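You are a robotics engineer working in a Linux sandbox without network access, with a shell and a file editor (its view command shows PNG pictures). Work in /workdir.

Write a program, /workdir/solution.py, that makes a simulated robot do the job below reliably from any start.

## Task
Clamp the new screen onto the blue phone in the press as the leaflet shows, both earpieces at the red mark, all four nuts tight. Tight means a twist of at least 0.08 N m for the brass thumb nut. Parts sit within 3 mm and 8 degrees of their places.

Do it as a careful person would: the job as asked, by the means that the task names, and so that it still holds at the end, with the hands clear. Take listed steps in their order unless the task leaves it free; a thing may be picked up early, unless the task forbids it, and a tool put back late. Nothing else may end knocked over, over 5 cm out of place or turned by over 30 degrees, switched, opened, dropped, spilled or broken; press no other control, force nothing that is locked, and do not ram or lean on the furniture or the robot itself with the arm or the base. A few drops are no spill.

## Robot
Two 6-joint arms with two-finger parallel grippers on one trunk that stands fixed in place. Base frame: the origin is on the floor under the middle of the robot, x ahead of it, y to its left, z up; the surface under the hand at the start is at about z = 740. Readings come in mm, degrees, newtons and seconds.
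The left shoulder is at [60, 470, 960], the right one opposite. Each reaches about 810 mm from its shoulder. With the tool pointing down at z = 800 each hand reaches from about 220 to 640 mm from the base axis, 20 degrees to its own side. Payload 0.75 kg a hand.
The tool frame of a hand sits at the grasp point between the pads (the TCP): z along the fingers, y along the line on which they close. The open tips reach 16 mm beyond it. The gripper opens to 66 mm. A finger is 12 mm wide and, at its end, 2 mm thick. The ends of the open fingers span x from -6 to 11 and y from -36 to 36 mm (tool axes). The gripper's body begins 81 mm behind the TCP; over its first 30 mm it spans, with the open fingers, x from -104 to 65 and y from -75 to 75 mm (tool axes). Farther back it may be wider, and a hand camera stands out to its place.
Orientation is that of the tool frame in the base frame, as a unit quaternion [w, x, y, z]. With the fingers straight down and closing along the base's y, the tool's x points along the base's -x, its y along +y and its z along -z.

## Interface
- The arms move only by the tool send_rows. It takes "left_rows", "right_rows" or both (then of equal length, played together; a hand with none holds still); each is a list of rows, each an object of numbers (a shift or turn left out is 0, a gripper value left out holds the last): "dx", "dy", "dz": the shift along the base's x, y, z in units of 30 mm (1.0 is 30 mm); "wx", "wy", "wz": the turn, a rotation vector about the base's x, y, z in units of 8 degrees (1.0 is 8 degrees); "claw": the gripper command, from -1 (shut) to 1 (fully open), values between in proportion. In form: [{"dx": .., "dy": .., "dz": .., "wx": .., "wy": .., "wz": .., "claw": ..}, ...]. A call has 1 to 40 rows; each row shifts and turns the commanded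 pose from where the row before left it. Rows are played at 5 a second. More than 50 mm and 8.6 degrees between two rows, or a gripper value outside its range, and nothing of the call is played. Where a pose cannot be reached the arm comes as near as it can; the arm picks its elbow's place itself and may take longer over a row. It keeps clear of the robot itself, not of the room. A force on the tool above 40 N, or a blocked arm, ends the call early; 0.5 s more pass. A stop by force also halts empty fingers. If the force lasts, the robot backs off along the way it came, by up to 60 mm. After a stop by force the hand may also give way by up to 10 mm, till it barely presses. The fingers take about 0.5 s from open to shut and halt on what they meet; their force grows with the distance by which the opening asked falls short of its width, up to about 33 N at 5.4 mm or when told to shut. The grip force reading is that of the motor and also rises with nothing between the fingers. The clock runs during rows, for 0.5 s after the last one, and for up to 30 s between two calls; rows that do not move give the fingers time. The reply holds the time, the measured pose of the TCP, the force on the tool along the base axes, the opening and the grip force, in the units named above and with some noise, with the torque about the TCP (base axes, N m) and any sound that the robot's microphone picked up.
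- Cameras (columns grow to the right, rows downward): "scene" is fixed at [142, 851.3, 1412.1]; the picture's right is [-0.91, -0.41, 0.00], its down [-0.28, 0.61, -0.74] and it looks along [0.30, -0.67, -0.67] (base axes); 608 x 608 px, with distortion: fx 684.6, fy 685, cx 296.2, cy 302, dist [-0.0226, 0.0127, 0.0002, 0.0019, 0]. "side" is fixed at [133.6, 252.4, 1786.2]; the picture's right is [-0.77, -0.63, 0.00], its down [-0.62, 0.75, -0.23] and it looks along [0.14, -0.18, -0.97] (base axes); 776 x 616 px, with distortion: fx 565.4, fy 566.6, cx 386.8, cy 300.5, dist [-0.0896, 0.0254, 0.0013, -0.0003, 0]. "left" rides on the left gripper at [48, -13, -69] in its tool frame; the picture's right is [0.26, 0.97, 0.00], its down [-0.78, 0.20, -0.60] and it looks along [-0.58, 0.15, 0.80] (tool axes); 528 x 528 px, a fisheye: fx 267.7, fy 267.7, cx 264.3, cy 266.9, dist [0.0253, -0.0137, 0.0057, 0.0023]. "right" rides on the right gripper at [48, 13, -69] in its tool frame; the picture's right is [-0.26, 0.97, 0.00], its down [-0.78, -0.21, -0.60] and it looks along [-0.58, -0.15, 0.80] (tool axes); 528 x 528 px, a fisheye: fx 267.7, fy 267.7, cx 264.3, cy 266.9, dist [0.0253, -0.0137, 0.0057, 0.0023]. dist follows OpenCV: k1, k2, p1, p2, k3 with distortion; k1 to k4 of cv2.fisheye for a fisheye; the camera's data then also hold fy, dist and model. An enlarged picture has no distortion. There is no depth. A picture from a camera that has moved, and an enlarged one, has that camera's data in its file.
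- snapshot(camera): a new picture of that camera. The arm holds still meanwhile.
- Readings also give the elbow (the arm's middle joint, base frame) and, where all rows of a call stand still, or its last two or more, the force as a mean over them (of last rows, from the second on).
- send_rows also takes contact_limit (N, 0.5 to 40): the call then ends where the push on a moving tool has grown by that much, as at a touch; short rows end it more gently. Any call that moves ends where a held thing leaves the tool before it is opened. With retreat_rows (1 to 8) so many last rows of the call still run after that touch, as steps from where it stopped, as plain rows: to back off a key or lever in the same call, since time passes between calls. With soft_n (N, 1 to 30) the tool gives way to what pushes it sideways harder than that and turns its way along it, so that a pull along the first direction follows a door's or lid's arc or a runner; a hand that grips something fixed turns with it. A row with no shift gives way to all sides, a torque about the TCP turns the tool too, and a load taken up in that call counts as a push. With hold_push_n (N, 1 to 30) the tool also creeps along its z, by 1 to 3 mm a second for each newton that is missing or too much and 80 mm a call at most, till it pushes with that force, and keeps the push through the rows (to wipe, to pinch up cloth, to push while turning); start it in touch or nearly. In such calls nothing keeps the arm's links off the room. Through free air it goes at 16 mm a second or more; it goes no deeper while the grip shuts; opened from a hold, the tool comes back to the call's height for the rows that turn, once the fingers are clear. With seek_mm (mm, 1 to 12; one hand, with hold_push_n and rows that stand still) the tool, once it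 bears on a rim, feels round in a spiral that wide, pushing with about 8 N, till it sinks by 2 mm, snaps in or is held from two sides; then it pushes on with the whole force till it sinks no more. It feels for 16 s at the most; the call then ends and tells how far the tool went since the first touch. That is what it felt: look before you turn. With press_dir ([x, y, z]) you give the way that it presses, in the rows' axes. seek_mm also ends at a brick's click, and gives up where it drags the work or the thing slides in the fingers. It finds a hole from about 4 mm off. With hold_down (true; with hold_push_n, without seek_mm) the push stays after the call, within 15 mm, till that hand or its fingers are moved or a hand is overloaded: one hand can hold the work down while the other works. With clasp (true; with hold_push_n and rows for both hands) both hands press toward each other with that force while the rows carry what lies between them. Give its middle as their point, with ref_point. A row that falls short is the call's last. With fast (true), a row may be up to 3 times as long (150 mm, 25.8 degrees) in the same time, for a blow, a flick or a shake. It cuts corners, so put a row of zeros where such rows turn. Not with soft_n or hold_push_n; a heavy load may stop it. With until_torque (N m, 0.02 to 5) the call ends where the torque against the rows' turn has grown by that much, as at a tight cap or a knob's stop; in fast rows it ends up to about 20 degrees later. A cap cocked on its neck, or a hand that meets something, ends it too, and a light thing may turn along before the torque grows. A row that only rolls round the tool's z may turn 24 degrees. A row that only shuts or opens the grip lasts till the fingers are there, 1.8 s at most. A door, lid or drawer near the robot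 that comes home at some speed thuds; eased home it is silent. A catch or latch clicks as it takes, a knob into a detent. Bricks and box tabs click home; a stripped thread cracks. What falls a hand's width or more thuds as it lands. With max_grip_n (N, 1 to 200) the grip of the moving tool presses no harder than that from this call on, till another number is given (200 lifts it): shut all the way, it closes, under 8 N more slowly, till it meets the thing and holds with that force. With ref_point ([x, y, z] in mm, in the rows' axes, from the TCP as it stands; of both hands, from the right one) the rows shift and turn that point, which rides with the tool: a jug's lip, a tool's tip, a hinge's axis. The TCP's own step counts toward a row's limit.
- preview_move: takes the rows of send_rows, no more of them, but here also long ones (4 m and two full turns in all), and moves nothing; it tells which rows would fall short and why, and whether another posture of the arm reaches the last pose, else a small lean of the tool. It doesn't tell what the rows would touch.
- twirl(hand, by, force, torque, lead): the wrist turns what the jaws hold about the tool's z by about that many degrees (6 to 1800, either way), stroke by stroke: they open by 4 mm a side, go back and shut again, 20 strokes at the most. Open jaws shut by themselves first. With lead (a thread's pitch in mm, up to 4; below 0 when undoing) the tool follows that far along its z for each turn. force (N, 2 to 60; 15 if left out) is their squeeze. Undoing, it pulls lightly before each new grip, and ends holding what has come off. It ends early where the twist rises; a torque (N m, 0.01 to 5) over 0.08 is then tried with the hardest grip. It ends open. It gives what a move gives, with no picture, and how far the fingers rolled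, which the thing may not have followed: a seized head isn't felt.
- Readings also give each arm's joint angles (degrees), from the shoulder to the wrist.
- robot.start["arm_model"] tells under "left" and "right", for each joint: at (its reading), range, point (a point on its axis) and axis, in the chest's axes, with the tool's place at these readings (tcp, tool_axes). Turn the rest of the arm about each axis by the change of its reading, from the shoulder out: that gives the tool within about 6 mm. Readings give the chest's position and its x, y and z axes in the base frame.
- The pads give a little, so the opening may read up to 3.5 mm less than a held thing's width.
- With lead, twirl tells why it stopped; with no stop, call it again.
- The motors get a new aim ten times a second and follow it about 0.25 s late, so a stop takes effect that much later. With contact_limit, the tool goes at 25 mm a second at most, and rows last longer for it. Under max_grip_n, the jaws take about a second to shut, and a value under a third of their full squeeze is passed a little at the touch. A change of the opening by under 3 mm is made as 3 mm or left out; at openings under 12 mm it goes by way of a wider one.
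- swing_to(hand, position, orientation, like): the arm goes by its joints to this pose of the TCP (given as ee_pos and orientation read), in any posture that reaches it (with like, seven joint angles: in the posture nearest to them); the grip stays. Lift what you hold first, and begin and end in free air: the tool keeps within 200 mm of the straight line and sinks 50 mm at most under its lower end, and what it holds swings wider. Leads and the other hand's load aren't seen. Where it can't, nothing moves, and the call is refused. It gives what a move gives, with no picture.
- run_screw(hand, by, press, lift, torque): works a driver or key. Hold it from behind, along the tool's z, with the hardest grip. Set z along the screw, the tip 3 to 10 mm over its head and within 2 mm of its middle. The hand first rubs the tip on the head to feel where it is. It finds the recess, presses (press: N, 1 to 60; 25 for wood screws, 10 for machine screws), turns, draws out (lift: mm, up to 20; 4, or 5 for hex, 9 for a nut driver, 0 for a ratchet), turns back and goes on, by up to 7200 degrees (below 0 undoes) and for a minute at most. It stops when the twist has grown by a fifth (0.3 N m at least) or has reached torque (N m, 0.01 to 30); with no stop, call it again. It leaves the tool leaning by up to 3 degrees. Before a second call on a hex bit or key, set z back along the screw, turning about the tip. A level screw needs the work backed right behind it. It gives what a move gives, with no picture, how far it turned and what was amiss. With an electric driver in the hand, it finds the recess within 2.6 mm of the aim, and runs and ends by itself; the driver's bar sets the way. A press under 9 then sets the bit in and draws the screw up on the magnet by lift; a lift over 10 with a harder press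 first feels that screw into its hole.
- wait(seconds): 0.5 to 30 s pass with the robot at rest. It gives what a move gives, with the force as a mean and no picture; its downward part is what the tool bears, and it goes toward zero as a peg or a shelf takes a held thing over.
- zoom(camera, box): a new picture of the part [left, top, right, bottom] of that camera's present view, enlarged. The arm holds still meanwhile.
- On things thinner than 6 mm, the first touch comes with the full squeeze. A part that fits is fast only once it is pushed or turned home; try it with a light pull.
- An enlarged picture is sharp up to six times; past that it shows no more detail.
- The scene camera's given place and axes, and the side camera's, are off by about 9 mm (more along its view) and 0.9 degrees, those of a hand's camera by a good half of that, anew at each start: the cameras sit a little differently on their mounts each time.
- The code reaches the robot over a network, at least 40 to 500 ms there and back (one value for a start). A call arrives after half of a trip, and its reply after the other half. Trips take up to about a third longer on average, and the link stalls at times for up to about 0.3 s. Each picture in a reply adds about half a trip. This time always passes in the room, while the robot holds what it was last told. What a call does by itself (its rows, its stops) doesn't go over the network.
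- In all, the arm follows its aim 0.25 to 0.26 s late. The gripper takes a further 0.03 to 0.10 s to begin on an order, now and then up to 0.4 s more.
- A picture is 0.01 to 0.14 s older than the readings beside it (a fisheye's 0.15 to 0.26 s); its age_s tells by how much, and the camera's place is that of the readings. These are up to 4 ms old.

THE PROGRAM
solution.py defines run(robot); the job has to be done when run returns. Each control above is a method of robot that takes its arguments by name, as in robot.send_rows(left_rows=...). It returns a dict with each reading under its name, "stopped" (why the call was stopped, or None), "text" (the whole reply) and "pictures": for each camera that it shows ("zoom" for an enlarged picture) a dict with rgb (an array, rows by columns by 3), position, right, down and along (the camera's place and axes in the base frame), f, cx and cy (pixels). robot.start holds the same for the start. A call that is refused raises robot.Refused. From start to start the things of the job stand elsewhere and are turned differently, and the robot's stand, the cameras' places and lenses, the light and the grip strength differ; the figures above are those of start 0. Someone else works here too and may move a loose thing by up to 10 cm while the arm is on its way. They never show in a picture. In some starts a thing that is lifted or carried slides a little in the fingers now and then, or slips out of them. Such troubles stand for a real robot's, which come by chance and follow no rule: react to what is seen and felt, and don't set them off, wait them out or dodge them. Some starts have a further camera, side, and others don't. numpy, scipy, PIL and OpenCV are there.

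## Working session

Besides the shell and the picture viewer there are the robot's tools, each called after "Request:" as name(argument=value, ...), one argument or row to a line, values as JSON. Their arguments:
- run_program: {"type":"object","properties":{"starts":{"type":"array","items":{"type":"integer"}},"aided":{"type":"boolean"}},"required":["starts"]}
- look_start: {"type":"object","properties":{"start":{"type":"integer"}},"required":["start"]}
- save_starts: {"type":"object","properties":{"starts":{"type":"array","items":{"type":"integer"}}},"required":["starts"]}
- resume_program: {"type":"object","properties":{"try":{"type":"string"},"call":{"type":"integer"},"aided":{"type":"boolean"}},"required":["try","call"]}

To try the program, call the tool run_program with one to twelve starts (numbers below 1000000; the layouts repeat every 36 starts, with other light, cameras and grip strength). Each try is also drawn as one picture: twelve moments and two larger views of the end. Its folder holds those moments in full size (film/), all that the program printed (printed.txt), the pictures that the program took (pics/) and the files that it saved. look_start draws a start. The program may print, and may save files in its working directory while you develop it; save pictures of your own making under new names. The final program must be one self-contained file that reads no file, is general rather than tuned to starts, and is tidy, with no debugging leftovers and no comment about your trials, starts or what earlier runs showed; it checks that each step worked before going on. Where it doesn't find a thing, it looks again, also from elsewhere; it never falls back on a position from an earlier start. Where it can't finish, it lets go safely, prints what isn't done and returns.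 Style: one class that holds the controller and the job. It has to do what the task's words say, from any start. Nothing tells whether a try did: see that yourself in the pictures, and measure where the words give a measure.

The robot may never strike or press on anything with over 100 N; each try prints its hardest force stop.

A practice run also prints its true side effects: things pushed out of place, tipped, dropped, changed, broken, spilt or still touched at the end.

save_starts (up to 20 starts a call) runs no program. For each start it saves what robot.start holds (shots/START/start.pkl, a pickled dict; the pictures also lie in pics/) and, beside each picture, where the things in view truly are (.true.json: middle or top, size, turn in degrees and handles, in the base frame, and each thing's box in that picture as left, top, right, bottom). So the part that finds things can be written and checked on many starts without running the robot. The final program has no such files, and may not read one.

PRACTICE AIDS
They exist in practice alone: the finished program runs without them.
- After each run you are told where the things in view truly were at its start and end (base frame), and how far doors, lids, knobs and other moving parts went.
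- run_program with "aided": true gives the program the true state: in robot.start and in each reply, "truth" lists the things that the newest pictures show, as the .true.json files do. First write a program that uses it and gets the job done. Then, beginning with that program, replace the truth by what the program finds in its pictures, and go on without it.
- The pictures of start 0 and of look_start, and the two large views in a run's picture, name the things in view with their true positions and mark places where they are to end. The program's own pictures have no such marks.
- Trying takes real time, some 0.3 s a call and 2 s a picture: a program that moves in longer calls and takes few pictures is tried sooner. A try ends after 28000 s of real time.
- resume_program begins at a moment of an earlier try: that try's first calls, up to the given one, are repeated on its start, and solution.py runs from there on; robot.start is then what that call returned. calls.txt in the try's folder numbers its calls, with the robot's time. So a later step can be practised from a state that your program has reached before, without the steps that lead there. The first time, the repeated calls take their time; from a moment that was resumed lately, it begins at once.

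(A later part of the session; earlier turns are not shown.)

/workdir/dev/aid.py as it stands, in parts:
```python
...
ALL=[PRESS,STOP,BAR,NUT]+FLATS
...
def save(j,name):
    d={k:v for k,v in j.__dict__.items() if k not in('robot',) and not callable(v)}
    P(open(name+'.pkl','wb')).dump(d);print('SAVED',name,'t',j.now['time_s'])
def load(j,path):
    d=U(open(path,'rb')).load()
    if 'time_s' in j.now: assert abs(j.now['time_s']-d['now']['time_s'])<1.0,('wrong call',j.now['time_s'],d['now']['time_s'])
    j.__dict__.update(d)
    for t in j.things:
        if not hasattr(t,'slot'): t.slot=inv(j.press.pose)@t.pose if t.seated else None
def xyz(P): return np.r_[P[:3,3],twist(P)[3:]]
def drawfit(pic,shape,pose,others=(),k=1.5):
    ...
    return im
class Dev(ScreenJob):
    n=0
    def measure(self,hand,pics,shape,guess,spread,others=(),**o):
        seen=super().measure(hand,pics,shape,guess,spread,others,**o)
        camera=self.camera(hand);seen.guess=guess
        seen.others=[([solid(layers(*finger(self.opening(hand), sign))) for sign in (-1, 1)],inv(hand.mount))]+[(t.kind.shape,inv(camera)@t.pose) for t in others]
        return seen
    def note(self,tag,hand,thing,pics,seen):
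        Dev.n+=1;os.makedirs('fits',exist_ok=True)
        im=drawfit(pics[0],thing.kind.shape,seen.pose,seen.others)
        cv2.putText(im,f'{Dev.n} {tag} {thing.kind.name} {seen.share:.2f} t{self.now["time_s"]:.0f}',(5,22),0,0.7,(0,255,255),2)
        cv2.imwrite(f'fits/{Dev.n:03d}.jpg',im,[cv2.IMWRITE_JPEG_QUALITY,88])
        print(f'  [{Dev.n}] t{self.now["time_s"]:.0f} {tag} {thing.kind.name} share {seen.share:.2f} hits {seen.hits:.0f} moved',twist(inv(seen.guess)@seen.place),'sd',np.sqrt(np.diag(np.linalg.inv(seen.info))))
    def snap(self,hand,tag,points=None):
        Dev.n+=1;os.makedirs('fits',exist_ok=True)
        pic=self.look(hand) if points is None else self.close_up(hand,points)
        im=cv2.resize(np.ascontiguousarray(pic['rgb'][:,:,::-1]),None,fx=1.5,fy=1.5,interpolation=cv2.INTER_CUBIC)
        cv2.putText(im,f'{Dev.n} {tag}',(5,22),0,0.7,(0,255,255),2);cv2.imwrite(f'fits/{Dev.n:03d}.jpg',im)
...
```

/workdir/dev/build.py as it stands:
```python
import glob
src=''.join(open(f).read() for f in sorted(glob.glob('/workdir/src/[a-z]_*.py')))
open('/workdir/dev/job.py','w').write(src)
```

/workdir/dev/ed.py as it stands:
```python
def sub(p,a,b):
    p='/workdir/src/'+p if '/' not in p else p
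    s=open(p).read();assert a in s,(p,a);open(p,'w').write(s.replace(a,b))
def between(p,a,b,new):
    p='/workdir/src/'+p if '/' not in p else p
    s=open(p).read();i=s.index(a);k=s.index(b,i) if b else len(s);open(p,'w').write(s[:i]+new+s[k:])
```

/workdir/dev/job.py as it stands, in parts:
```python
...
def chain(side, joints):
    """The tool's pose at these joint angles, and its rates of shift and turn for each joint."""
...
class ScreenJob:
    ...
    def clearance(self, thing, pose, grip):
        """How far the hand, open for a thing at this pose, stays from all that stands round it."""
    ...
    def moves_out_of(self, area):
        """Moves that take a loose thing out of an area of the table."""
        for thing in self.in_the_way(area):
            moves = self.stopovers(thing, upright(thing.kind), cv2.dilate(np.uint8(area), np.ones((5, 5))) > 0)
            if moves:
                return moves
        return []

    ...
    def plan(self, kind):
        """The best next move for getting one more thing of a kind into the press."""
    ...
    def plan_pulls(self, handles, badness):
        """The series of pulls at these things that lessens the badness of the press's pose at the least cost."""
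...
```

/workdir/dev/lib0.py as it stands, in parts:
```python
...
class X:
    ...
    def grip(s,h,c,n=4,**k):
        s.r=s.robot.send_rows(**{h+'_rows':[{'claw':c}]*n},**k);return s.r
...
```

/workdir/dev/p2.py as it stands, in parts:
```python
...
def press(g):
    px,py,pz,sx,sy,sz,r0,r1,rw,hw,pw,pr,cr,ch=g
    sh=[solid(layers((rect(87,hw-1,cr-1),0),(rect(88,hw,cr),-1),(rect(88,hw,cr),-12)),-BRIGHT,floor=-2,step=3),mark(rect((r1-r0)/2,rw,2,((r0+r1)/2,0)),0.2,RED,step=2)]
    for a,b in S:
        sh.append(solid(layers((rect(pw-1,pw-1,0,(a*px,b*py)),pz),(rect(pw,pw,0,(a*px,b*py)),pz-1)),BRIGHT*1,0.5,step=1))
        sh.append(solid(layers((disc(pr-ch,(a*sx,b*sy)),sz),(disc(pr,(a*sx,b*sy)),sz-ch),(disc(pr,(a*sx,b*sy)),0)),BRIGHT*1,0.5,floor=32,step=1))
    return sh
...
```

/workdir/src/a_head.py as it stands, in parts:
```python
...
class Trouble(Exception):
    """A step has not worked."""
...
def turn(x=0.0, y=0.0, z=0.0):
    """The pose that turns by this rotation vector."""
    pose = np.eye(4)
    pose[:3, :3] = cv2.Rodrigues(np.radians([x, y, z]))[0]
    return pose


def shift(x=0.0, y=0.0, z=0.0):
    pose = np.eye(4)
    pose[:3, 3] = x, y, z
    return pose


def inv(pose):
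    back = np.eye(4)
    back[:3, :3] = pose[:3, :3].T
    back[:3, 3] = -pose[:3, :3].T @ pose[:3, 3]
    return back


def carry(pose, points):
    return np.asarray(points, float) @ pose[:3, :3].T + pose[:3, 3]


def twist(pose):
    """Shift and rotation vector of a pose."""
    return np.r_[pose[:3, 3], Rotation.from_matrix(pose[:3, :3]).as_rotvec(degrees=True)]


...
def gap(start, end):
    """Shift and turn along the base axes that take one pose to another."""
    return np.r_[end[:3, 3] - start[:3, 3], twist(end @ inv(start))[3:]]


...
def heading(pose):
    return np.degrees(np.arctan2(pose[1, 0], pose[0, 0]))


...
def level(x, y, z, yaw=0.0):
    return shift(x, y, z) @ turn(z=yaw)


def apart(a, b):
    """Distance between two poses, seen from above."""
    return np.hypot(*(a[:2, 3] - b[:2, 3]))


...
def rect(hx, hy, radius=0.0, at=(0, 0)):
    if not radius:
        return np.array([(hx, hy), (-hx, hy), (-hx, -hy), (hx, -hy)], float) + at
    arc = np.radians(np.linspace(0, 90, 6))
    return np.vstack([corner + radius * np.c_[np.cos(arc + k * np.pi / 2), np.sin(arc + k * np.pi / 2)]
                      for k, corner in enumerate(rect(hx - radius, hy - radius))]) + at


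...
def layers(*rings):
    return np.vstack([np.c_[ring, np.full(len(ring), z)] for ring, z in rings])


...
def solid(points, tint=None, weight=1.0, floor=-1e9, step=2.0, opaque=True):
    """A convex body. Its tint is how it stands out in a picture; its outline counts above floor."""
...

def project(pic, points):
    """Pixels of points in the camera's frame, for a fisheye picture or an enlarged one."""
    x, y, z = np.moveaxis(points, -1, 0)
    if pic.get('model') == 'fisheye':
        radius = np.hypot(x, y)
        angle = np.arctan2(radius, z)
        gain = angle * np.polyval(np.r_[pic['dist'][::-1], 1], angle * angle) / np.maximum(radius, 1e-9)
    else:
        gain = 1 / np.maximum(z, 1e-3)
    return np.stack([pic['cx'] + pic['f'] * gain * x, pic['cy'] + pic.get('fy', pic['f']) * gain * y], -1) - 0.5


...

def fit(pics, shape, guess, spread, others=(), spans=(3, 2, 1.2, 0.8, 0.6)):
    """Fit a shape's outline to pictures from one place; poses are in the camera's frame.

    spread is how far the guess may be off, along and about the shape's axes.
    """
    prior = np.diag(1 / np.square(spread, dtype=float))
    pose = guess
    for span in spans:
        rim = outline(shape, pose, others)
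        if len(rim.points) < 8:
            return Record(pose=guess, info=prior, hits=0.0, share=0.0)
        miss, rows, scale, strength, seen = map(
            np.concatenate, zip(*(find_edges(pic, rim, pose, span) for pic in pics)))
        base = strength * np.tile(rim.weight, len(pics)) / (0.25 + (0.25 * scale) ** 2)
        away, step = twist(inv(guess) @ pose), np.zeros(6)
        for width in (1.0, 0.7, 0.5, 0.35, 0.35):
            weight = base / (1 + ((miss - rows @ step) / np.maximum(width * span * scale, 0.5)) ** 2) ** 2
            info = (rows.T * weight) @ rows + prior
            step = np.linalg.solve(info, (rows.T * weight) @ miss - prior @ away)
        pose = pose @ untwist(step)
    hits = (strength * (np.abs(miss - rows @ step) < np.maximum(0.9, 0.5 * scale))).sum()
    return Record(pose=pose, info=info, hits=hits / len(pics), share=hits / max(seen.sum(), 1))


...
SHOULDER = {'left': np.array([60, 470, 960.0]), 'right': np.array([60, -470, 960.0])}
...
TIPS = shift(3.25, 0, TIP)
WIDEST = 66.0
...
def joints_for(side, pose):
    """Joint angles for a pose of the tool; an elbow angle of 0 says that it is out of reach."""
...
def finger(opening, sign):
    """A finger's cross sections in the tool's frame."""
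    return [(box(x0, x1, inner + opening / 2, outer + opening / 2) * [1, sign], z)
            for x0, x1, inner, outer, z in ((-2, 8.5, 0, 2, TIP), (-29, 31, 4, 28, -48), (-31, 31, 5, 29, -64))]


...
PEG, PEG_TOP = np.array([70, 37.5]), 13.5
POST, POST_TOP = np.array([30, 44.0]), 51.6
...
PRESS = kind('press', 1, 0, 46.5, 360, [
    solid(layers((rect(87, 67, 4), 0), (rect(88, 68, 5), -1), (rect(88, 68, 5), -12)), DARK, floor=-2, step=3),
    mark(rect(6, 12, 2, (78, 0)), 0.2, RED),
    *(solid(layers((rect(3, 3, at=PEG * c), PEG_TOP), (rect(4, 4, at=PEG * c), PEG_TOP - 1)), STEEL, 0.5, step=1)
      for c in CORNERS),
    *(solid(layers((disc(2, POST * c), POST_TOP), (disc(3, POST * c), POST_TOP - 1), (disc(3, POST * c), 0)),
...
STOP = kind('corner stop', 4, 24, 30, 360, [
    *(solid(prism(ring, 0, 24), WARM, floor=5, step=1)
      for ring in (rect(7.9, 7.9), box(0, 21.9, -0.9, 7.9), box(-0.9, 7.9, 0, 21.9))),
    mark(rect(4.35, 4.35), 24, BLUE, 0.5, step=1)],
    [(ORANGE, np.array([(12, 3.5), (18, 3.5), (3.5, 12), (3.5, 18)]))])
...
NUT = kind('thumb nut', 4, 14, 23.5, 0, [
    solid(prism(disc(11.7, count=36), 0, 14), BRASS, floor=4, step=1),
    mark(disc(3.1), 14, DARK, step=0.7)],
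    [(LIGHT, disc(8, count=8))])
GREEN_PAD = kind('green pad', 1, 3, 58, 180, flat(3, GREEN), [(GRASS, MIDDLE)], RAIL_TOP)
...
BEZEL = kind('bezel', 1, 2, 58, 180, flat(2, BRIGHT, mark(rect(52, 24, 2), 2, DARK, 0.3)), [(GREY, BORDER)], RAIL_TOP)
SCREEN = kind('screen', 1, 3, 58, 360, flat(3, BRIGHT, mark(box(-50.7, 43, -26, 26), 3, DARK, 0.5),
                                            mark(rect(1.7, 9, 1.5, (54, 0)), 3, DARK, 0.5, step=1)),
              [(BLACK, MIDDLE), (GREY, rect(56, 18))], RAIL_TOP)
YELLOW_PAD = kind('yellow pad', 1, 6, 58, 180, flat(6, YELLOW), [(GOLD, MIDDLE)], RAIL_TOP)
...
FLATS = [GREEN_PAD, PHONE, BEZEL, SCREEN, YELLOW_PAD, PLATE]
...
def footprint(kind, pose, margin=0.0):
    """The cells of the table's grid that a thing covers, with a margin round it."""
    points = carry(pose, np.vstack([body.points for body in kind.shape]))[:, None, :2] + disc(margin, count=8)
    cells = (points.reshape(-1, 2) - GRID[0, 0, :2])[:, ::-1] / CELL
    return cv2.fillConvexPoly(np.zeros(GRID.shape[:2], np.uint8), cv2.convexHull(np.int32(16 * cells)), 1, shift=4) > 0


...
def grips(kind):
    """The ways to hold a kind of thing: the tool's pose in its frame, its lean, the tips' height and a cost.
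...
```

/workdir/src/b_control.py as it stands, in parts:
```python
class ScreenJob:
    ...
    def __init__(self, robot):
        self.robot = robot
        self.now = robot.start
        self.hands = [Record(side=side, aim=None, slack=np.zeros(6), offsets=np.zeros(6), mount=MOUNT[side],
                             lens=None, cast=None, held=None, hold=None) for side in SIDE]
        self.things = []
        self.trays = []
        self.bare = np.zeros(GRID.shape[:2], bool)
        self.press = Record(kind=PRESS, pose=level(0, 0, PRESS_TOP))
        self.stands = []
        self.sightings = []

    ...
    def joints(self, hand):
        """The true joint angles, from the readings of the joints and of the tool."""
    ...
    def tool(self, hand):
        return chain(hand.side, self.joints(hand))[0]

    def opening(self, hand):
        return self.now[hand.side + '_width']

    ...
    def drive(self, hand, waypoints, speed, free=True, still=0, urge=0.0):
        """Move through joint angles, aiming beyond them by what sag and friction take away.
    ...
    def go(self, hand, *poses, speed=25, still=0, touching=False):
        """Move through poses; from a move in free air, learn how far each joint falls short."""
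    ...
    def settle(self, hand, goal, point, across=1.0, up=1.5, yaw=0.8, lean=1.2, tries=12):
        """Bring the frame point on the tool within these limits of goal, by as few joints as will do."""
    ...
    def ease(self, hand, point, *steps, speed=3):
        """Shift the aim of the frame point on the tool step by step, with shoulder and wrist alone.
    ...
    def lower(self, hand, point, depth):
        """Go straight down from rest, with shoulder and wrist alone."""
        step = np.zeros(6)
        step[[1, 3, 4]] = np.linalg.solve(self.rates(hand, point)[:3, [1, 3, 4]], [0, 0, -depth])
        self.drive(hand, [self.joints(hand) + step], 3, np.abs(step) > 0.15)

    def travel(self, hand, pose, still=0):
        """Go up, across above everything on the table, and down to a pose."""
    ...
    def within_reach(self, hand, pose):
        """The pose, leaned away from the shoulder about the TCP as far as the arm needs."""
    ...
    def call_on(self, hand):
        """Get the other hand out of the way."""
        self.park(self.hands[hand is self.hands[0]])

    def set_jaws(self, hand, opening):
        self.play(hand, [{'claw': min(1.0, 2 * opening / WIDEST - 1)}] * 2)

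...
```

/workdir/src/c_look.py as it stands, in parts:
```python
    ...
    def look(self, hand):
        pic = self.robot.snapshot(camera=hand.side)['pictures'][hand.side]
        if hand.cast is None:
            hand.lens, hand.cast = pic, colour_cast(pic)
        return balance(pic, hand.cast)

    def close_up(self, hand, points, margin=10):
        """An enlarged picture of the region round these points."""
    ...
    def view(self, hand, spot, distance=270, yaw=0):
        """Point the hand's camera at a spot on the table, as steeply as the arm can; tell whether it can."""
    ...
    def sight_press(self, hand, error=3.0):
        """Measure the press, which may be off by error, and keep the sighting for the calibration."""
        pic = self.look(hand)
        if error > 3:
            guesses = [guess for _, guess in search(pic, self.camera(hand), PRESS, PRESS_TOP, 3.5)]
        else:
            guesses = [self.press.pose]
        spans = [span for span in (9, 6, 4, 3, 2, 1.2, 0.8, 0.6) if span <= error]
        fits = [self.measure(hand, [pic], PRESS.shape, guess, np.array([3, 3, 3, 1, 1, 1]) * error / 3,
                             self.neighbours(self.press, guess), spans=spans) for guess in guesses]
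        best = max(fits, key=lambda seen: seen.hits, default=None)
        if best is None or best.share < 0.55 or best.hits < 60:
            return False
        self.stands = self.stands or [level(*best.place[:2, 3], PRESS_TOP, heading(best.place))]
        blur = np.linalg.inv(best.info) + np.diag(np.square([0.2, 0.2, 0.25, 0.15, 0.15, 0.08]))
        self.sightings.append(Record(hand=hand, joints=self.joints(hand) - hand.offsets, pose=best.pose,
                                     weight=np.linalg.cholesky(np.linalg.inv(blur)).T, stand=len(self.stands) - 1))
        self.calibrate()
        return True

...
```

View /tmp/a.png

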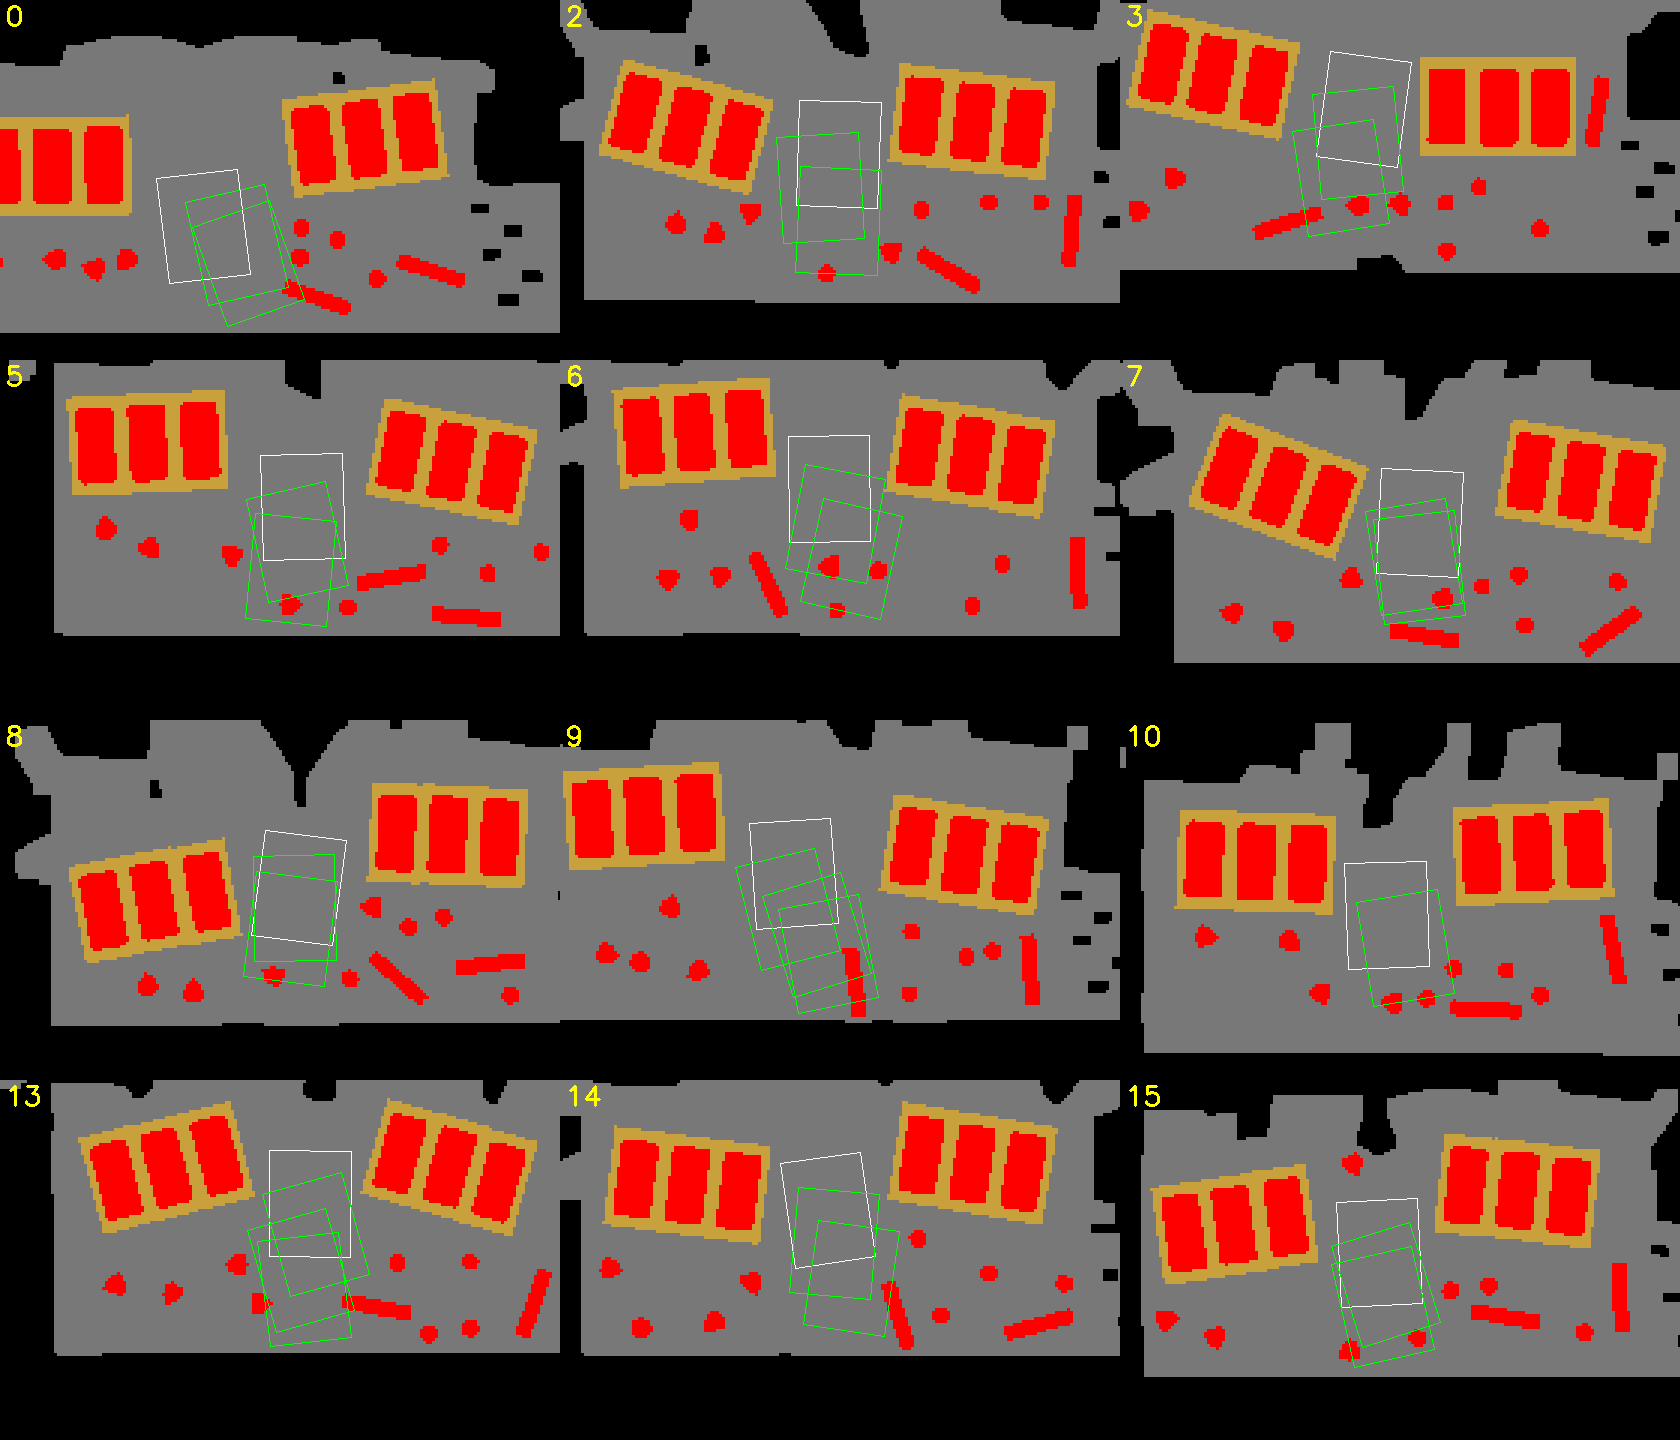

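```bash
cd /workdir; cat > src/f_handle.py <<'EOF'
    # ------------------------------------------------------------------ handling

    def neighbours(self, thing, pose):
        """The things that may hide a part of one at this pose."""
        return [other for other in [self.press, *self.things] if other is not thing
                and apart(other.pose, pose) < (45 if {other.kind.name, thing.kind.name} <= {STOP.name, NUT.name} else 110)]

    def picture_of(self, hand, kind, pose, margin):
        if kind is STOP or kind is NUT:
            return self.close_up(hand, carry(pose, np.vstack([body.points for body in kind.shape])), margin)
        return self.look(hand)

    def locate(self, hand, thing, error=5.0):
        """Look for a thing near where it is believed to lie; tell whether it is there."""
        pic = self.picture_of(hand, thing.kind, thing.pose, 10 + 2 * error)
        seen = self.measure(hand, [pic], thing.kind.shape, thing.pose, [error, error, 1, 0.4, 0.4, error],
                            self.neighbours(thing, thing.pose), spans=[span for span in SPANS if span <= error])
        if seen.share > 0.5:
            thing.pose = level(*seen.place[:3, 3], heading(seen.place))
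        return seen.share > 0.5

    def held_at(self, hand):
        return self.tool(hand) @ hand.hold

    def check_hold(self, hand, error=2.0):
        """Measure how the held thing sits in the fingers."""
        kind, guess = hand.held.kind, self.held_at(hand)
        seen = self.measure(hand, [self.picture_of(hand, kind, guess, 20)], kind.shape, guess,
                            np.array([1, 1, 1, 1.5, 1.5, 1]) * error, spans=[span for span in SPANS if span <= 1.5 * error])
        if seen.share < 0.5:
            raise Trouble(f'the {kind.name} has slipped')
        hand.hold = hand.mount @ seen.pose
        hand.held.pose = self.held_at(hand)

    def grasp(self, hand, thing, grip):
        """Find a thing from close above, and shut the fingers on it."""
        kind = thing.kind
        self.call_on(hand)
        self.set_jaws(hand, WIDEST)
        self.travel(hand, shift(z=40) @ thing.pose @ grip.pose, still=2)
        if not self.locate(hand, thing):
            raise Trouble(f'the {kind.name} is not where it was')
        if kind.width + 14 < WIDEST:
            self.set_jaws(hand, kind.width + 14)
        goal = thing.pose @ grip.pose
        above = shift(z=kind.height + 4 - grip.tips) @ goal
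        self.go(hand, above)
        self.settle(hand, above @ TIPS, TIPS, across=1.5, up=3, yaw=1.5, lean=1.5, tries=5)
        self.go(hand, goal, speed=10)
        self.settle(hand, goal @ TIPS, TIPS, across=1.0, up=1.2, yaw=0.8, tries=6)
        if kind.height - grip.tips < 4:
            self.lower(hand, TIPS, 2.5)
        self.shut_jaws(hand, 14 if kind in (GREEN_PAD, BEZEL, SCREEN, YELLOW_PAD) else 30)
        if abs(self.opening(hand) - kind.width + 1) > 3:
            raise Trouble(f'the fingers have missed the {kind.name}')

    def pick(self, hand, thing, grip):
        self.grasp(hand, thing, grip)
        hand.held, hand.hold, hand.origin = thing, inv(self.tool(hand)) @ thing.pose, self.tool(hand)
        self.go(hand, shift(z=35) @ hand.origin, speed=10, still=2)
        self.check_hold(hand, 3)

    def steer(self, hand, *poses, speed=4):
        """Move the held thing through these poses, also where it touches."""
        self.go(hand, *(pose @ inv(hand.hold) for pose in poses), speed=speed, touching=True)

    def let_go(self, hand):
        """Open the fingers a little, and rise straight up."""
        self.set_jaws(hand, self.opening(hand) + 10)
        hand.held = None
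        self.go(hand, self.within_reach(hand, shift(z=50) @ self.tool(hand)), speed=15, still=2)

    def set_down(self, hand, tool):
        """Leave the held thing where the tool is at this pose."""
        self.travel(hand, shift(z=20) @ tool)
        self.go(hand, tool, speed=5, touching=True)
        thing, pose = hand.held, self.held_at(hand)
        self.let_go(hand)
        return thing, pose

    def overhang(self, hand):
        """How far the fingertips reach below the held thing."""
        return max(0.0, -(inv(hand.hold) @ TIPS)[2, 3])

    def height(self, hand, slot):
        return self.held_at(hand)[2, 3] - slot[2, 3]

    def wiggle(self, hand, radius, sink=0.0):
        """Let the aim of the held thing circle and sink."""
        arc = np.linspace(0, 4 * np.pi, 13)
        path = np.c_[radius * np.sin(arc / 4) * np.cos(arc), radius * np.sin(arc / 4) * np.sin(arc), -sink * arc / arc[-1]]
        self.ease(hand, hand.hold, *np.diff(path, axis=0), speed=5)

    def slip_on(self, hand, slot, entry):
        """Lower the held thing over the pegs or posts whose tips stand entry above its slot."""
        for attempt in range(6):
            above = shift(*0.25 * attempt * np.array([np.cos(2.4 * attempt), np.sin(2.4 * attempt)]), entry + 3.5) @ slot
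            self.go(hand, shift(z=8) @ above @ inv(hand.hold), above @ inv(hand.hold), speed=6)
            self.settle(hand, above, hand.hold, 0.6, 1.5, 0.5)
            self.lower(hand, hand.hold, self.height(hand, slot) - entry + 8)
            if self.height(hand, slot) > entry - 4:
                self.ease(hand, hand.hold, (*gap(self.held_at(hand), slot)[:2], 0))
                self.wiggle(hand, 3, 2)
            self.check_hold(hand)
            if self.height(hand, slot) < entry - 4:
                self.wiggle(hand, 1, self.height(hand, slot) + 2)
                return
        raise Trouble(f'the {hand.held.kind.name} does not go on')

    def lay_in(self, hand, slot):
        """Dip one long edge of the held part between the stops, slide it to them, lower it and level it."""
        inward, side = np.sign(carry(inv(slot), SHOULDER[hand.side])[:2])
        rim, edge = self.press.pose[2, 3] + STOP.height - slot[2, 3], shift(y=29 * side)
        dip, bottom = min(4, rim), rim - self.overhang(hand)

        def dipped(y, depth, roll):
            return slot @ shift(0.3 * inward, side * y, rim - depth) @ turn(x=-side * roll) @ inv(edge)

        self.go(hand, *(dipped(19, depth, 12) @ inv(hand.hold) for depth in (-20, -6)), speed=8)
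        self.settle(hand, dipped(19, -6, 12) @ edge, hand.hold @ edge, 0.8, 2, 0.5)
        self.steer(hand, dipped(19, dip, 12), *(dipped(30.5, dip, roll) for roll in (12, 8, 5)))
        self.settle(hand, dipped(30, dip, 5) @ edge, hand.hold @ edge, 0.5, 1.5, 0.5, tries=8)
        depth = np.clip(bottom, dip, 12)
        self.lower(hand, hand.hold, depth - dip)
        self.steer(hand, dipped(29.5, depth, 0), dipped(29, bottom + 0.5, 0), speed=3)
        for _ in range(5):
            self.check_hold(hand)
            corners = carry(inv(slot) @ self.held_at(hand), layers((rect(60, 27), 0)))
            if corners[:, 2].max() < max(1.2, min(rim - 2, self.overhang(hand) + 5)):
                return
            self.ease(hand, hand.hold, (*gap(self.held_at(hand), slot)[:2], 0))
            self.wiggle(hand, 2.5, 1)
        raise Trouble(f'the {hand.held.kind.name} does not go between the stops')

    def pull(self, hand, path):
        """Drag the press, which the hand grips, along a path; the aims lead by what the load takes."""
        start, slack = self.tool(hand), hand.slack.copy()
        tools = [pose @ inv(path[0]) @ start for pose in path]
        step = (tools[-1] - start)[:3, 3] / (len(path) - 1)
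        try:
            for _ in range(4 * len(path) + 8):
                done = (self.tool(hand) - start)[:3, 3] @ step / (step @ step)
                if done > len(path) - 1.4:
                    break
                goal = tools[int(np.clip(done + 1.5, 1, len(path) - 1))]
                self.go(hand, goal, speed=5, touching=True)
                hand.slack[:3] += 0.7 * (joints_for(hand.side, goal) - self.joints(hand))[:3]
        finally:
            hand.slack = slack
            self.drive(hand, [self.joints(hand)], 15)
            self.stands.append(path[int(np.clip(done + 0.5, 0, len(path) - 1))])

EOF
cat > src/g_job.py <<'EOF'
    # ------------------------------------------------------------------ the job

    def aim_at(self, hand, slot):
        """Where a slot is as seen from close by, so that the arm's errors cancel."""
        others = [thing for thing in self.things if thing.slot is not None or thing is hand.held]
        seen = self.measure(hand, [self.look(hand)], PRESS.shape, self.press.pose, [3, 3, 1.5, 0.5, 0.5, 1], others,
                            spans=SPANS[2:])
        if seen.share < 0.35:
            raise Trouble('the press is not where it was')
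        return level(*seen.place[:3, 3], heading(seen.place)) @ slot

    def insert(self, hand, slot):
        """Put the held thing into its slot in the press, and see that it stays there."""
        thing, kind = hand.held, hand.held.kind
        entry = (PEG_TOP if kind is STOP else STOP.height + 12 if kind in FLATS else POST_TOP) - slot[2, 3]
        self.travel(hand, self.press.pose @ shift(z=entry + 14) @ slot @ inv(hand.hold), still=2)
        self.check_hold(hand, 4)
        goal = self.aim_at(hand, slot)
        if self.clearance(thing, self.press.pose @ shift(z=self.overhang(hand)) @ slot, inv(hand.hold)) < -1:
            raise Trouble(f'the {kind.name} sits askew in the fingers')
        if kind in FLATS:
            self.lay_in(hand, goal)
        elif kind is NUT:
            self.screw_on(hand, goal, entry)
        else:
            self.slip_on(hand, goal, entry)
        self.let_go(hand)
        thing.pose = goal
        if not self.locate(hand, thing) or apart(thing.pose, goal) > 2.5 or thing.pose[2, 3] > goal[2, 3] + 3:
            raise Trouble(f'the {kind.name} is not in its place')
        thing.slot, thing.pose = slot, self.press.pose @ slot

    def carry_out(self, move):
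        hand, thing = self.hands[move.way[0]], move.thing
        self.pick(hand, thing, thing.kind.grips[move.way[1]])
        if move.slot is None:
            self.set_down(hand, shift(z=self.overhang(hand)) @ move.goal @ inv(hand.hold))
            thing.pose = move.goal
        else:
            self.insert(hand, move.slot)

    def fit_one(self, kind):
        """Get one more thing of a kind into the press."""
        for _ in range(10):
            move = self.plan(kind)
            self.carry_out(move)
            if move.slot is not None:
                return

    def shift_press(self, handles, badness):
        """Pull the press by these handles till its place is good enough, clearing its way first."""
        for _ in range(16):
            pulls = self.plan_pulls(handles, badness)
            if not pulls:
                return
            area = np.any([footprint(PRESS, pose, 12) for pull in pulls for pose in pull.path[1:]], axis=0)
            moves = self.moves_out_of(area)
            if moves:
                self.carry_out(min(moves, key=lambda move: move.cost))
                continue
            pull = pulls[0]
            self.grasp(pull.hand, pull.thing, pull.grip)
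            self.pull(pull.hand, pull.path)
            self.let_go(pull.hand)
            self.view(pull.hand, self.stands[-1][:2, 3])
            self.sight_press(pull.hand, 15)
EOF
PYTHONPATH=dev python3 - <<'EOF'
from ed import *
sub('a_head.py',"def fit(pics, shape, guess, spread, others=(), spans=(3, 2, 1.2, 0.8, 0.6)):","def fit(pics, shape, guess, spread, others=(), spans=SPANS[3:]):")
sub('a_head.py',"def project(pic, points):","SPANS = 9, 6, 4, 3, 2, 1.2, 0.8, 0.6\n\n\ndef project(pic, points):")
sub('c_look.py',"(9, 6, 4, 3, 2, 1.2, 0.8, 0.6)","SPANS")
sub('b_control.py',"held=None, hold=None)","held=None, hold=None, origin=None)")
sub('b_control.py',"""        self.drive(hand, [self.joints(hand) + step], 3, np.abs(step) > 0.15)""","""        self.drive(hand, [self.joints(hand) + step], 3, np.abs(step) > 0.15)""")
between('/workdir/dev/aid.py','class Dev(',None,'''import inspect
class Dev(ScreenJob):
    n=0;goal=None;verbose=True
    def measure(self,hand,pics,shape,guess,spread,others=(),**o):
        seen=super().measure(hand,pics,shape,guess,spread,others,**o)
        tag=inspect.stack(0)[1].function
        if tag in('scan','<listcomp>','sight_press'): return seen
        camera=self.camera(hand);name=([k.name for k in ALL if k.shape is shape]+['?'])[0]
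        others=[([solid(layers(*finger(self.opening(hand),s))) for s in(-1,1)],inv(hand.mount))]+[(t.kind.shape,inv(camera)@t.pose) for t in others]
        Dev.n+=1;os.makedirs('fits',exist_ok=True)
        im=drawfit(pics[0],shape,seen.pose,others)
        cv2.putText(im,f'{Dev.n} {tag} {name} {seen.share:.2f} t{self.now["time_s"]:.0f}',(5,22),0,0.7,(0,255,255),2)
        cv2.imwrite(f'fits/{Dev.n:03d}.jpg',im,[cv2.IMWRITE_JPEG_QUALITY,85])
        print(f'  [{Dev.n}] t{self.now["time_s"]:.0f} {tag} {name[:6]} {seen.share:.2f}/{seen.hits:.0f}',twist(inv(guess)@seen.place).round(1))
        return seen
    def snap(self,hand,tag,points=None):
        Dev.n+=1;os.makedirs('fits',exist_ok=True)
        pic=self.look(hand) if points is None else self.close_up(hand,points)
        im=cv2.resize(np.ascontiguousarray(pic['rgb'][:,:,::-1]),None,fx=1.5,fy=1.5,interpolation=cv2.INTER_CUBIC)
        cv2.putText(im,f'{Dev.n} {tag}',(5,22),0,0.7,(0,255,255),2);cv2.imwrite(f'fits/{Dev.n:03d}.jpg',im)
    def aim_at(self,hand,slot):
        Dev.goal=super().aim_at(hand,slot);return Dev.goal
    def let_go(self,hand):
        Dev.goal=None;super().let_go(hand)
    def carry_out(self,m):
        g=m.thing.kind.grips[m.way[1]]
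        print(f"== t{self.now['time_s']:.0f}",m.thing.kind.name,'LR'[m.way[0]],'x%.0f'%g.point[0],g.style,'cost %.0f'%m.cost,'from',xyz(m.thing.pose)[[0,1,2,5]].round(),*(('slot',xyz(m.slot)[[0,1,2,5]].round()) if m.slot is not None else ('to',xyz(m.goal)[[0,1,5]].round())))
        super().carry_out(m)
    def shut_jaws(self,hand,f):
        super().shut_jaws(hand,f);print('   shut',self.opening(hand),self.now[hand.side+'_finger_force'])
    def pull(self,hand,path):
        print(f"== t{self.now['time_s']:.0f} pull",hand.side,xyz(path[0])[[0,1,5]],'->',xyz(path[-1])[[0,1,5]]);t=self.tool(hand)
        super().pull(hand,path);print('   pulled',gap(t,self.tool(hand)).round(1),self.opening(hand),f"t{self.now['time_s']:.0f}")
    def sight_press(self,hand,error=3.0):
        r=super().sight_press(hand,error)
        if self.things: print('   sight',r,xyz(self.press.pose)[[0,1,5]])
        return r
def traced(name):
    def f(self,hand,*a,**k):
        r=getattr(ScreenJob,name)(self,hand,*a,**k)
        if Dev.goal is not None and hand.held and Dev.verbose: print(f'     {name:7s}',twist(inv(Dev.goal)@self.held_at(hand)).round(1),np.round(self.now[hand.side+'_force']))
        return r
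    return f
for name in('steer','settle','lower','wiggle'): setattr(Dev,name,traced(name))
''')
EOF
python3 dev/build.py
cat > solution.py <<'EOF'
import sys; sys.path.insert(0,'/workdir/dev')
from aid import *
def run(robot):
    j=Dev(robot);load(j,'/workdir/runs/021_start7/cal.pkl')
    j.shift_press([j.press],j.awkwardness);save(j,'dragged')
    for _ in range(4): j.fit_one(STOP)
    save(j,'stops')
EOF
grep -n "^5[01] " runs/021_start7/calls.txt; tail -1 runs/021_start7/printed.txt
```

```text
50:50 148.9 s send_rows
51:51 149.1 s snapshot
SAVED cal t 148.9
```

Request:
resume_program(
  try="021_start7",
  call=51,
)

```text
start 7: the program ran to its end; ended at 1648 s after 894 calls; force stops 0; side effects: none; picture: runs/026_start7/film.png
truly, at the start (base frame, mm): screen press middle [473.0, -2.0, 772.0], turned -93.0 degrees; orange corner stop middle [347.0, -40.0, 752.0], turned 169.0 degrees; orange corner stop middle [377.0, 113.0, 752.0], turned -52.0 degrees; orange corner stop middle [321.0, 309.0, 752.0], turned 36.0 degrees; orange corner stop middle [294.0, 223.0, 752.0], turned 6.0 degrees; green rubber pad middle [563.0, 316.0, 754.0], turned -110.0 degrees; open blue phone middle [533.0, 235.0, 757.0], turned -110.0 degrees; white screen bezel middle [503.0, 154.0, 754.0], turned -110.0 degrees; new phone screen middle [558.0, -184.0, 754.0], turned -100.0 degrees; yellow rubber pad middle [544.0, -269.0, 756.0], turned -100.0 degrees; pressure plate middle [529.0, -354.0, 758.0], turned -100.0 degrees; red clamp bar middle [285.0, -10.0, 745.0], turned 80.0 degrees; red clamp bar middle [294.0, -319.0, 745.0], turned 127.0 degrees; brass thumb nut middle [368.0, -105.0, 747.0], turned 0.0 degrees; brass thumb nut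 middle [386.0, -167.0, 747.0], turned -23.0 degrees; brass thumb nut middle [301.0, -176.0, 747.0], turned -63.0 degrees
truly, at the end (base frame, mm): screen press middle [444.0, -6.0, 772.0], turned -92.0 degrees; orange corner stop middle [379.0, -34.0, 766.0], turned 178.0 degrees; orange corner stop middle [508.0, 23.0, 766.0], turned -2.0 degrees; orange corner stop middle [505.0, -39.0, 766.0], turned -90.0 degrees; orange corner stop middle [382.0, 27.0, 766.0], turned 87.0 degrees; green rubber pad middle [563.0, 316.0, 754.0], turned -110.0 degrees; open blue phone middle [533.0, 235.0, 757.0], turned -110.0 degrees; white screen bezel middle [503.0, 154.0, 754.0], turned -110.0 degrees; new phone screen middle [558.0, -184.0, 754.0], turned -100.0 degrees; yellow rubber pad middle [544.0, -269.0, 756.0], turned -100.0 degrees; pressure plate middle [529.0, -354.0, 758.0], turned -100.0 degrees; red clamp bar middle [267.0, 120.0, 745.0], turned 91.0 degrees; red clamp bar middle [294.0, -319.0, 745.0], turned 127.0 degrees; brass thumb nut middle [368.0, -105.0, 747.0], turned 0.0 degrees; brass thumb nut middle [386.0, -167.0, 747.0], turned -23.0 degrees; brass thumb nut middle [301.0, -176.0, 747.0], turned -63.0 degrees
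8. 10.  2.]
  [25] t1461 check_hold corner 0.96/108 [ 0. -0. -0. -0. -0. -0.]
     wiggle  [ 0.  -1.1 -0.  -0.6 -0.5 -0.7] [-9. 12.  4.]
  [26] t1469 locate corner 1.00/158 [ 0.4 -0.7 -0.6 -0.1 -0.2 -0.7]
== t1469 corner stop R x4 (7, 0, 0) cost 23 from [ 300. -120.  740.  150.] slot [-70. -38.   0.   0.]
  [27] t1481 locate corner 0.99/157 [-3.2  0.7 -0.6  0.   0.2  0.1]
   shut 28.8 33.4
  [28] t1490 check_hold corner 0.90/105 [-0.4  0.2 -0.1 -0.2  0.4 -0.4]
  [29] t1496 check_hold corner 0.95/125 [-0.2  0.1  0.3 -0.1 -0.1 -0.2]
  [30] t1496 aim_at press 0.61/140 [-0.1  0.3  0.2  0.1  0.1 -0. ]
     settle  [-1.  -1.8 13.7 -1.  -0.1  0.2] [-5. -5.  3.]
     lower   [-1.6  0.1  8.  -0.6  0.1  0.1] [-3. -2.  4.]
  [31] t1516 check_hold corner 0.96/126 [ 0.  -0.  -0.   0.  -0.   0.1]
     wiggle  [-1.3 -0.1  0.  -1.  -0.   0.4] [-4. -4.  8.]
  [32] t1523 locate corner 1.00/160 [-0.9 -0.2 -0.5  0.1  0.1  0.4]
== t1523 corner stop L x4 (7, 0, 21) cost 60 from [390. 135. 740.  90.] slot [ 70.  38.   0. 180.]
  [33] t1533 locate corner 1.00/183 [-0.1  0.3 -1.  -0.3  0.2 -0. ]
   shut 29.0 33.1
  [34] t1547 check_hold corner 1.00/152 [ 0.2  0.8 -0.1 -0.7 -0.  -0.1]
  [35] t1558 check_hold corner 1.00/154 [-0.   0.   0.2  0.2  0.1  0. ]
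  [36] t1558 aim_at press 0.71/152 [ 0.3 -0.2  0.2  0.1 -0.   0.1]
     settle  [-0.  -0.6 17.8  0.8 -0.5  0. ] [ 3. -4. -5.]
     lower   [-3.2  1.4 13.5  1.1  0.4 -0.5] [-3.  4.  6.]
     wiggle  [ 0.1  0.3  7.3  0.8 -0.7 -0.6] [ 3. -4.  3.]
  [37] t1573 check_hold corner 1.00/150 [ 0.   0.   0.   0.1 -0.1  0. ]
     wiggle  [ 0.3  0.3  0.3  0.6 -0.9 -0.6] [-10.  11.   4.]
  [38] t1581 locate corner 1.00/167 [-0.1  0.  -0.5 -0.2  0.2 -0.4]
== t1581 corner stop L x4 (7, 180, -42) cost 132 from [ 326.  319.  740. -144.] slot [ 70. -38.   0.  90.]
  [39] t1591 locate corner 0.98/138 [ 0.2 -0.6 -0.7 -0.  -0.1 -0.6]
   shut 28.8 33.1
  [40] t1607 check_hold corner 0.89/53 [-0.7 -1.   0.1  0.6  1.  -0.6]
  [41] t1616 check_hold corner 0.95/56 [-0.2  0.  -0.1 -0.2 -0.2 -0.2]
  [42] t1616 aim_at press 0.73/114 [ 0.5  1.   0.8  0.3 -0.   0. ]
     settle  [-0.3  0.5 16.8  0.9 -0.3 -0. ] [ 15. -14.  -6.]
     lower   [-1.4  0.9 10.9  1.6  0.2  0.4] [-1.  0.  4.]
     wiggle  [-1.2  0.3  6.5  1.4  0.1  0.8] [-5.  3.  3.]
  [43] t1640 check_hold corner 0.56/35 [ 0.4  0.2  0.   1.5  0.7 -0. ]
     wiggle  [-0.9  0.6  0.7  2.6  0.6  0.6] [-11.   9.   6.]
  [44] t1648 locate corner 0.98/139 [-0.4  0.1 -1.5  0.  -0.1  1.7]
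SAVED stops t 1647.6
```

```bash
cd /workdir; head -70 runs/026_start7/printed.txt | cut -c1-150
```

```text
== t149 corner stop R x4 (7, 0, 0) cost 47 from [342. -45. 740. -12.] to [ 300. -120.  150.]
  [1] t156 locate corner 0.99/157 [-0.8 -0.7 -0.7 -0.   0.2  0.9]
   shut 28.8 33.0
  [2] t166 check_hold corner 0.87/102 [ 0.1 -0.3  0.1  0.1  0.4 -0. ]
== t178 clamp bar L x0 (2, 180, 0) cost 47 from [288. -11. 740.  80.] to [270. -15.  90.]
  [3] t193 locate clamp  0.97/126 [ 0.9 -1.  -1.3  0.   0.1 -0.2]
   shut 19.6 33.3
  [4] t210 check_hold clamp  0.98/117 [-0.9 -2.1  0.1  0.8  0.5 -0.1]
  [5] t233 locate press 0.69/226 [ 0.1  0.1 -0.1 -0.2  0.2  0.1]
   shut 46.6 33.1
== t245 pull right [475.93  -2.65  -2.82] -> [440.03  -8.98  -9.47]
   pulled [-2.6 -1.  -0.2 -0.4 -1.3 -0.2] 46.4 t295
   sight True [473.8   -4.8   -3.47]
  [6] t311 locate press 0.69/239 [ 0.6  1.   0.1 -0.1  0.1  0.1]
   shut 46.6 33.4
== t324 pull right [473.8   -4.8   -3.47] -> [437.78 -11.07 -10.01]
   pulled [-2.  -0.4  0.5 -0.  -1.2 -0.3] 46.6 t378
   sight True [473.12  -5.15  -4.12]
  [7] t394 locate press 0.68/235 [ 0.3  0.4  0.1 -0.1  0.1  0. ]
   shut 46.6 33.1
== t401 pull right [473.12  -5.15  -4.12] -> [413.73 -14.87 -14.02]
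   pulled [-3.2 -1.2  0.1 -0.4 -1.  -0.7] 46.6 t467
   sight True [471.24  -6.26  -5.33]
  [8] t483 locate press 0.65/227 [ 0.2 -0.1 -0.3 -0.1  0.2  0.1]
   shut 46.6 32.8
== t494 pull right [471.24  -6.26  -5.33] -> [411.5  -15.78 -14.92]
   pulled [-7.3 -1.8  0.4 -0.6 -1.9 -1.5] 46.6 t567
   sight True [466.21  -9.75  -8.13]
  [9] t587 locate press 0.66/167 [-0.2  0.2  0.6 -0.3 -0.1 -0. ]
   shut 46.6 32.9
== t602 pull left [466.21  -9.75  -8.13] -> [410.76   1.33   4.78]
   pulled [-3.1  0.9  0.6  0.4 -1.2  0.8] 46.6 t668
   sight True [465.08  -8.15  -7.16]
  [10] t685 locate press 0.68/184 [-0.6  0.1  0.2 -0.1 -0.1  0.1]
   shut 46.6 33.2
== t695 pull left [465.08  -8.15  -7.16] -> [409.3    2.88   5.52]
   pulled [-18.1   0.6  -0.4  -0.1  -1.5   4. ] 46.4 t768
   sight True [452.39  -3.34  -0.02]
== t777 corner stop L x4 (7, 180, 0) cost 46 from [391. 111. 740. 127.] to [390. 135.  90.]
  [11] t788 locate corner 0.99/162 [ 0.8 -0.4 -0.7  0.1 -0.2  0.7]
   shut 28.8 32.7
  [12] t801 check_hold corner 0.89/85 [ 0.6 -0.6  0.3  0.3 -0.3  0.3]
  [13] t823 locate press 0.79/279 [ 0.2  0.2 -0.1 -0.1 -0.  -0.1]
   shut 46.6 32.9
== t838 pull right [452.39  -3.34  -0.02] -> [398.68   7.56 -13.88]
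   pulled [-2.3 -2.5  0.4 -0.8 -1.2 -1.2] 46.6 t916
   sight True [451.74  -4.79  -1.05]
== t924 clamp bar L x0 (2, 180, 0) cost 53 from [270. -15. 740.  90.] to [270. 120.  90.]
  [14] t939 locate clamp  0.98/127 [ 0.1 -0.9 -1.5  0.   0.2  1.2]
   shut 19.4 32.7
  [15] t954 check_hold clamp  0.98/117 [-0.5  0.3  0.3  0.8  0.5 -0.1]
  [16] t974 locate press 0.68/174 [-0.9 -0.2 -0.  -0.1 -0.1 -0.1]
   shut 46.6 33.1
== t990 pull left [451.74  -4.79  -1.05] -> [416.64   1.84   6.22]
   pulled [-2.2  0.6  0.4 -0.1 -1.3 -0.1] 46.6 t1048
   sight True [450.2   -3.47  -0.21]
  [17] t1070 locate press 0.77/274 [-0.1 -0.3 -0.1 -0.1  0.  -0.1]
   shut 46.6 33.1
== t1086 pull right [450.2   -3.47  -0.21] -> [416.57   3.27  -8.39]
   pulled [-2.5 -2.7  0.4 -0.7 -1.  -1.2] 46.6 t1145
   sight True [449.1   -5.51  -1.32]
  [18] t1163 locate press 0.78/281 [-0.1 -0.1 -0.2 -0.1 -0.  -0.1]
   shut 46.4 32.7
== t1171 pull right [449.1   -5.51  -1.32] -> [415.24  13.18  -5.35]
   pulled [-1.2 -0.2  0.2 -0.8 -1.2 -0.5] 46.6 t1232
   sight True [448.76  -5.78  -1.52]
  [19] t1250 locate press 0.77/284 [-0.4  0.1 -0.2 -0.1  0.  -0.1]
   shut 46.6 32.9
== t1260 pull right [448.76  -5.78  -1.52] -> [414.94  12.94  -5.6 ]
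   pulled [-1.8 -1.  -0.  -1.  -1.  -0.6] 46.6 t1322
```

```bash
cd /workdir; cat > solution.py <<'EOF'
import sys; sys.path.insert(0,'/workdir/dev')
from aid import *
class D(Dev):
    on=False
    def go(s,h,*a,**k):
        super().go(h,*a,**k)
        if s.on: print(gap(s.t0,s.tool(h)).round(1),gap(s.t0,chain(h.side,h.aim+h.offsets)[0]).round(0)[:3],h.slack[:3],np.round(s.now[h.side+'_force']),s.now['text'][:90].split('\n')[0])
def run(robot):
    j=D(robot);load(j,'/workdir/runs/021_start7/cal.pkl')
    p=j.plan_pulls([j.press],j.awkwardness)[0]
    j.grasp(p.hand,p.thing,p.grip);save(j,'grasped');j.on=True;j.t0=j.tool(p.hand)
    j.pull(p.hand,p.path[:3])
EOF
```

```text
(no output)
```

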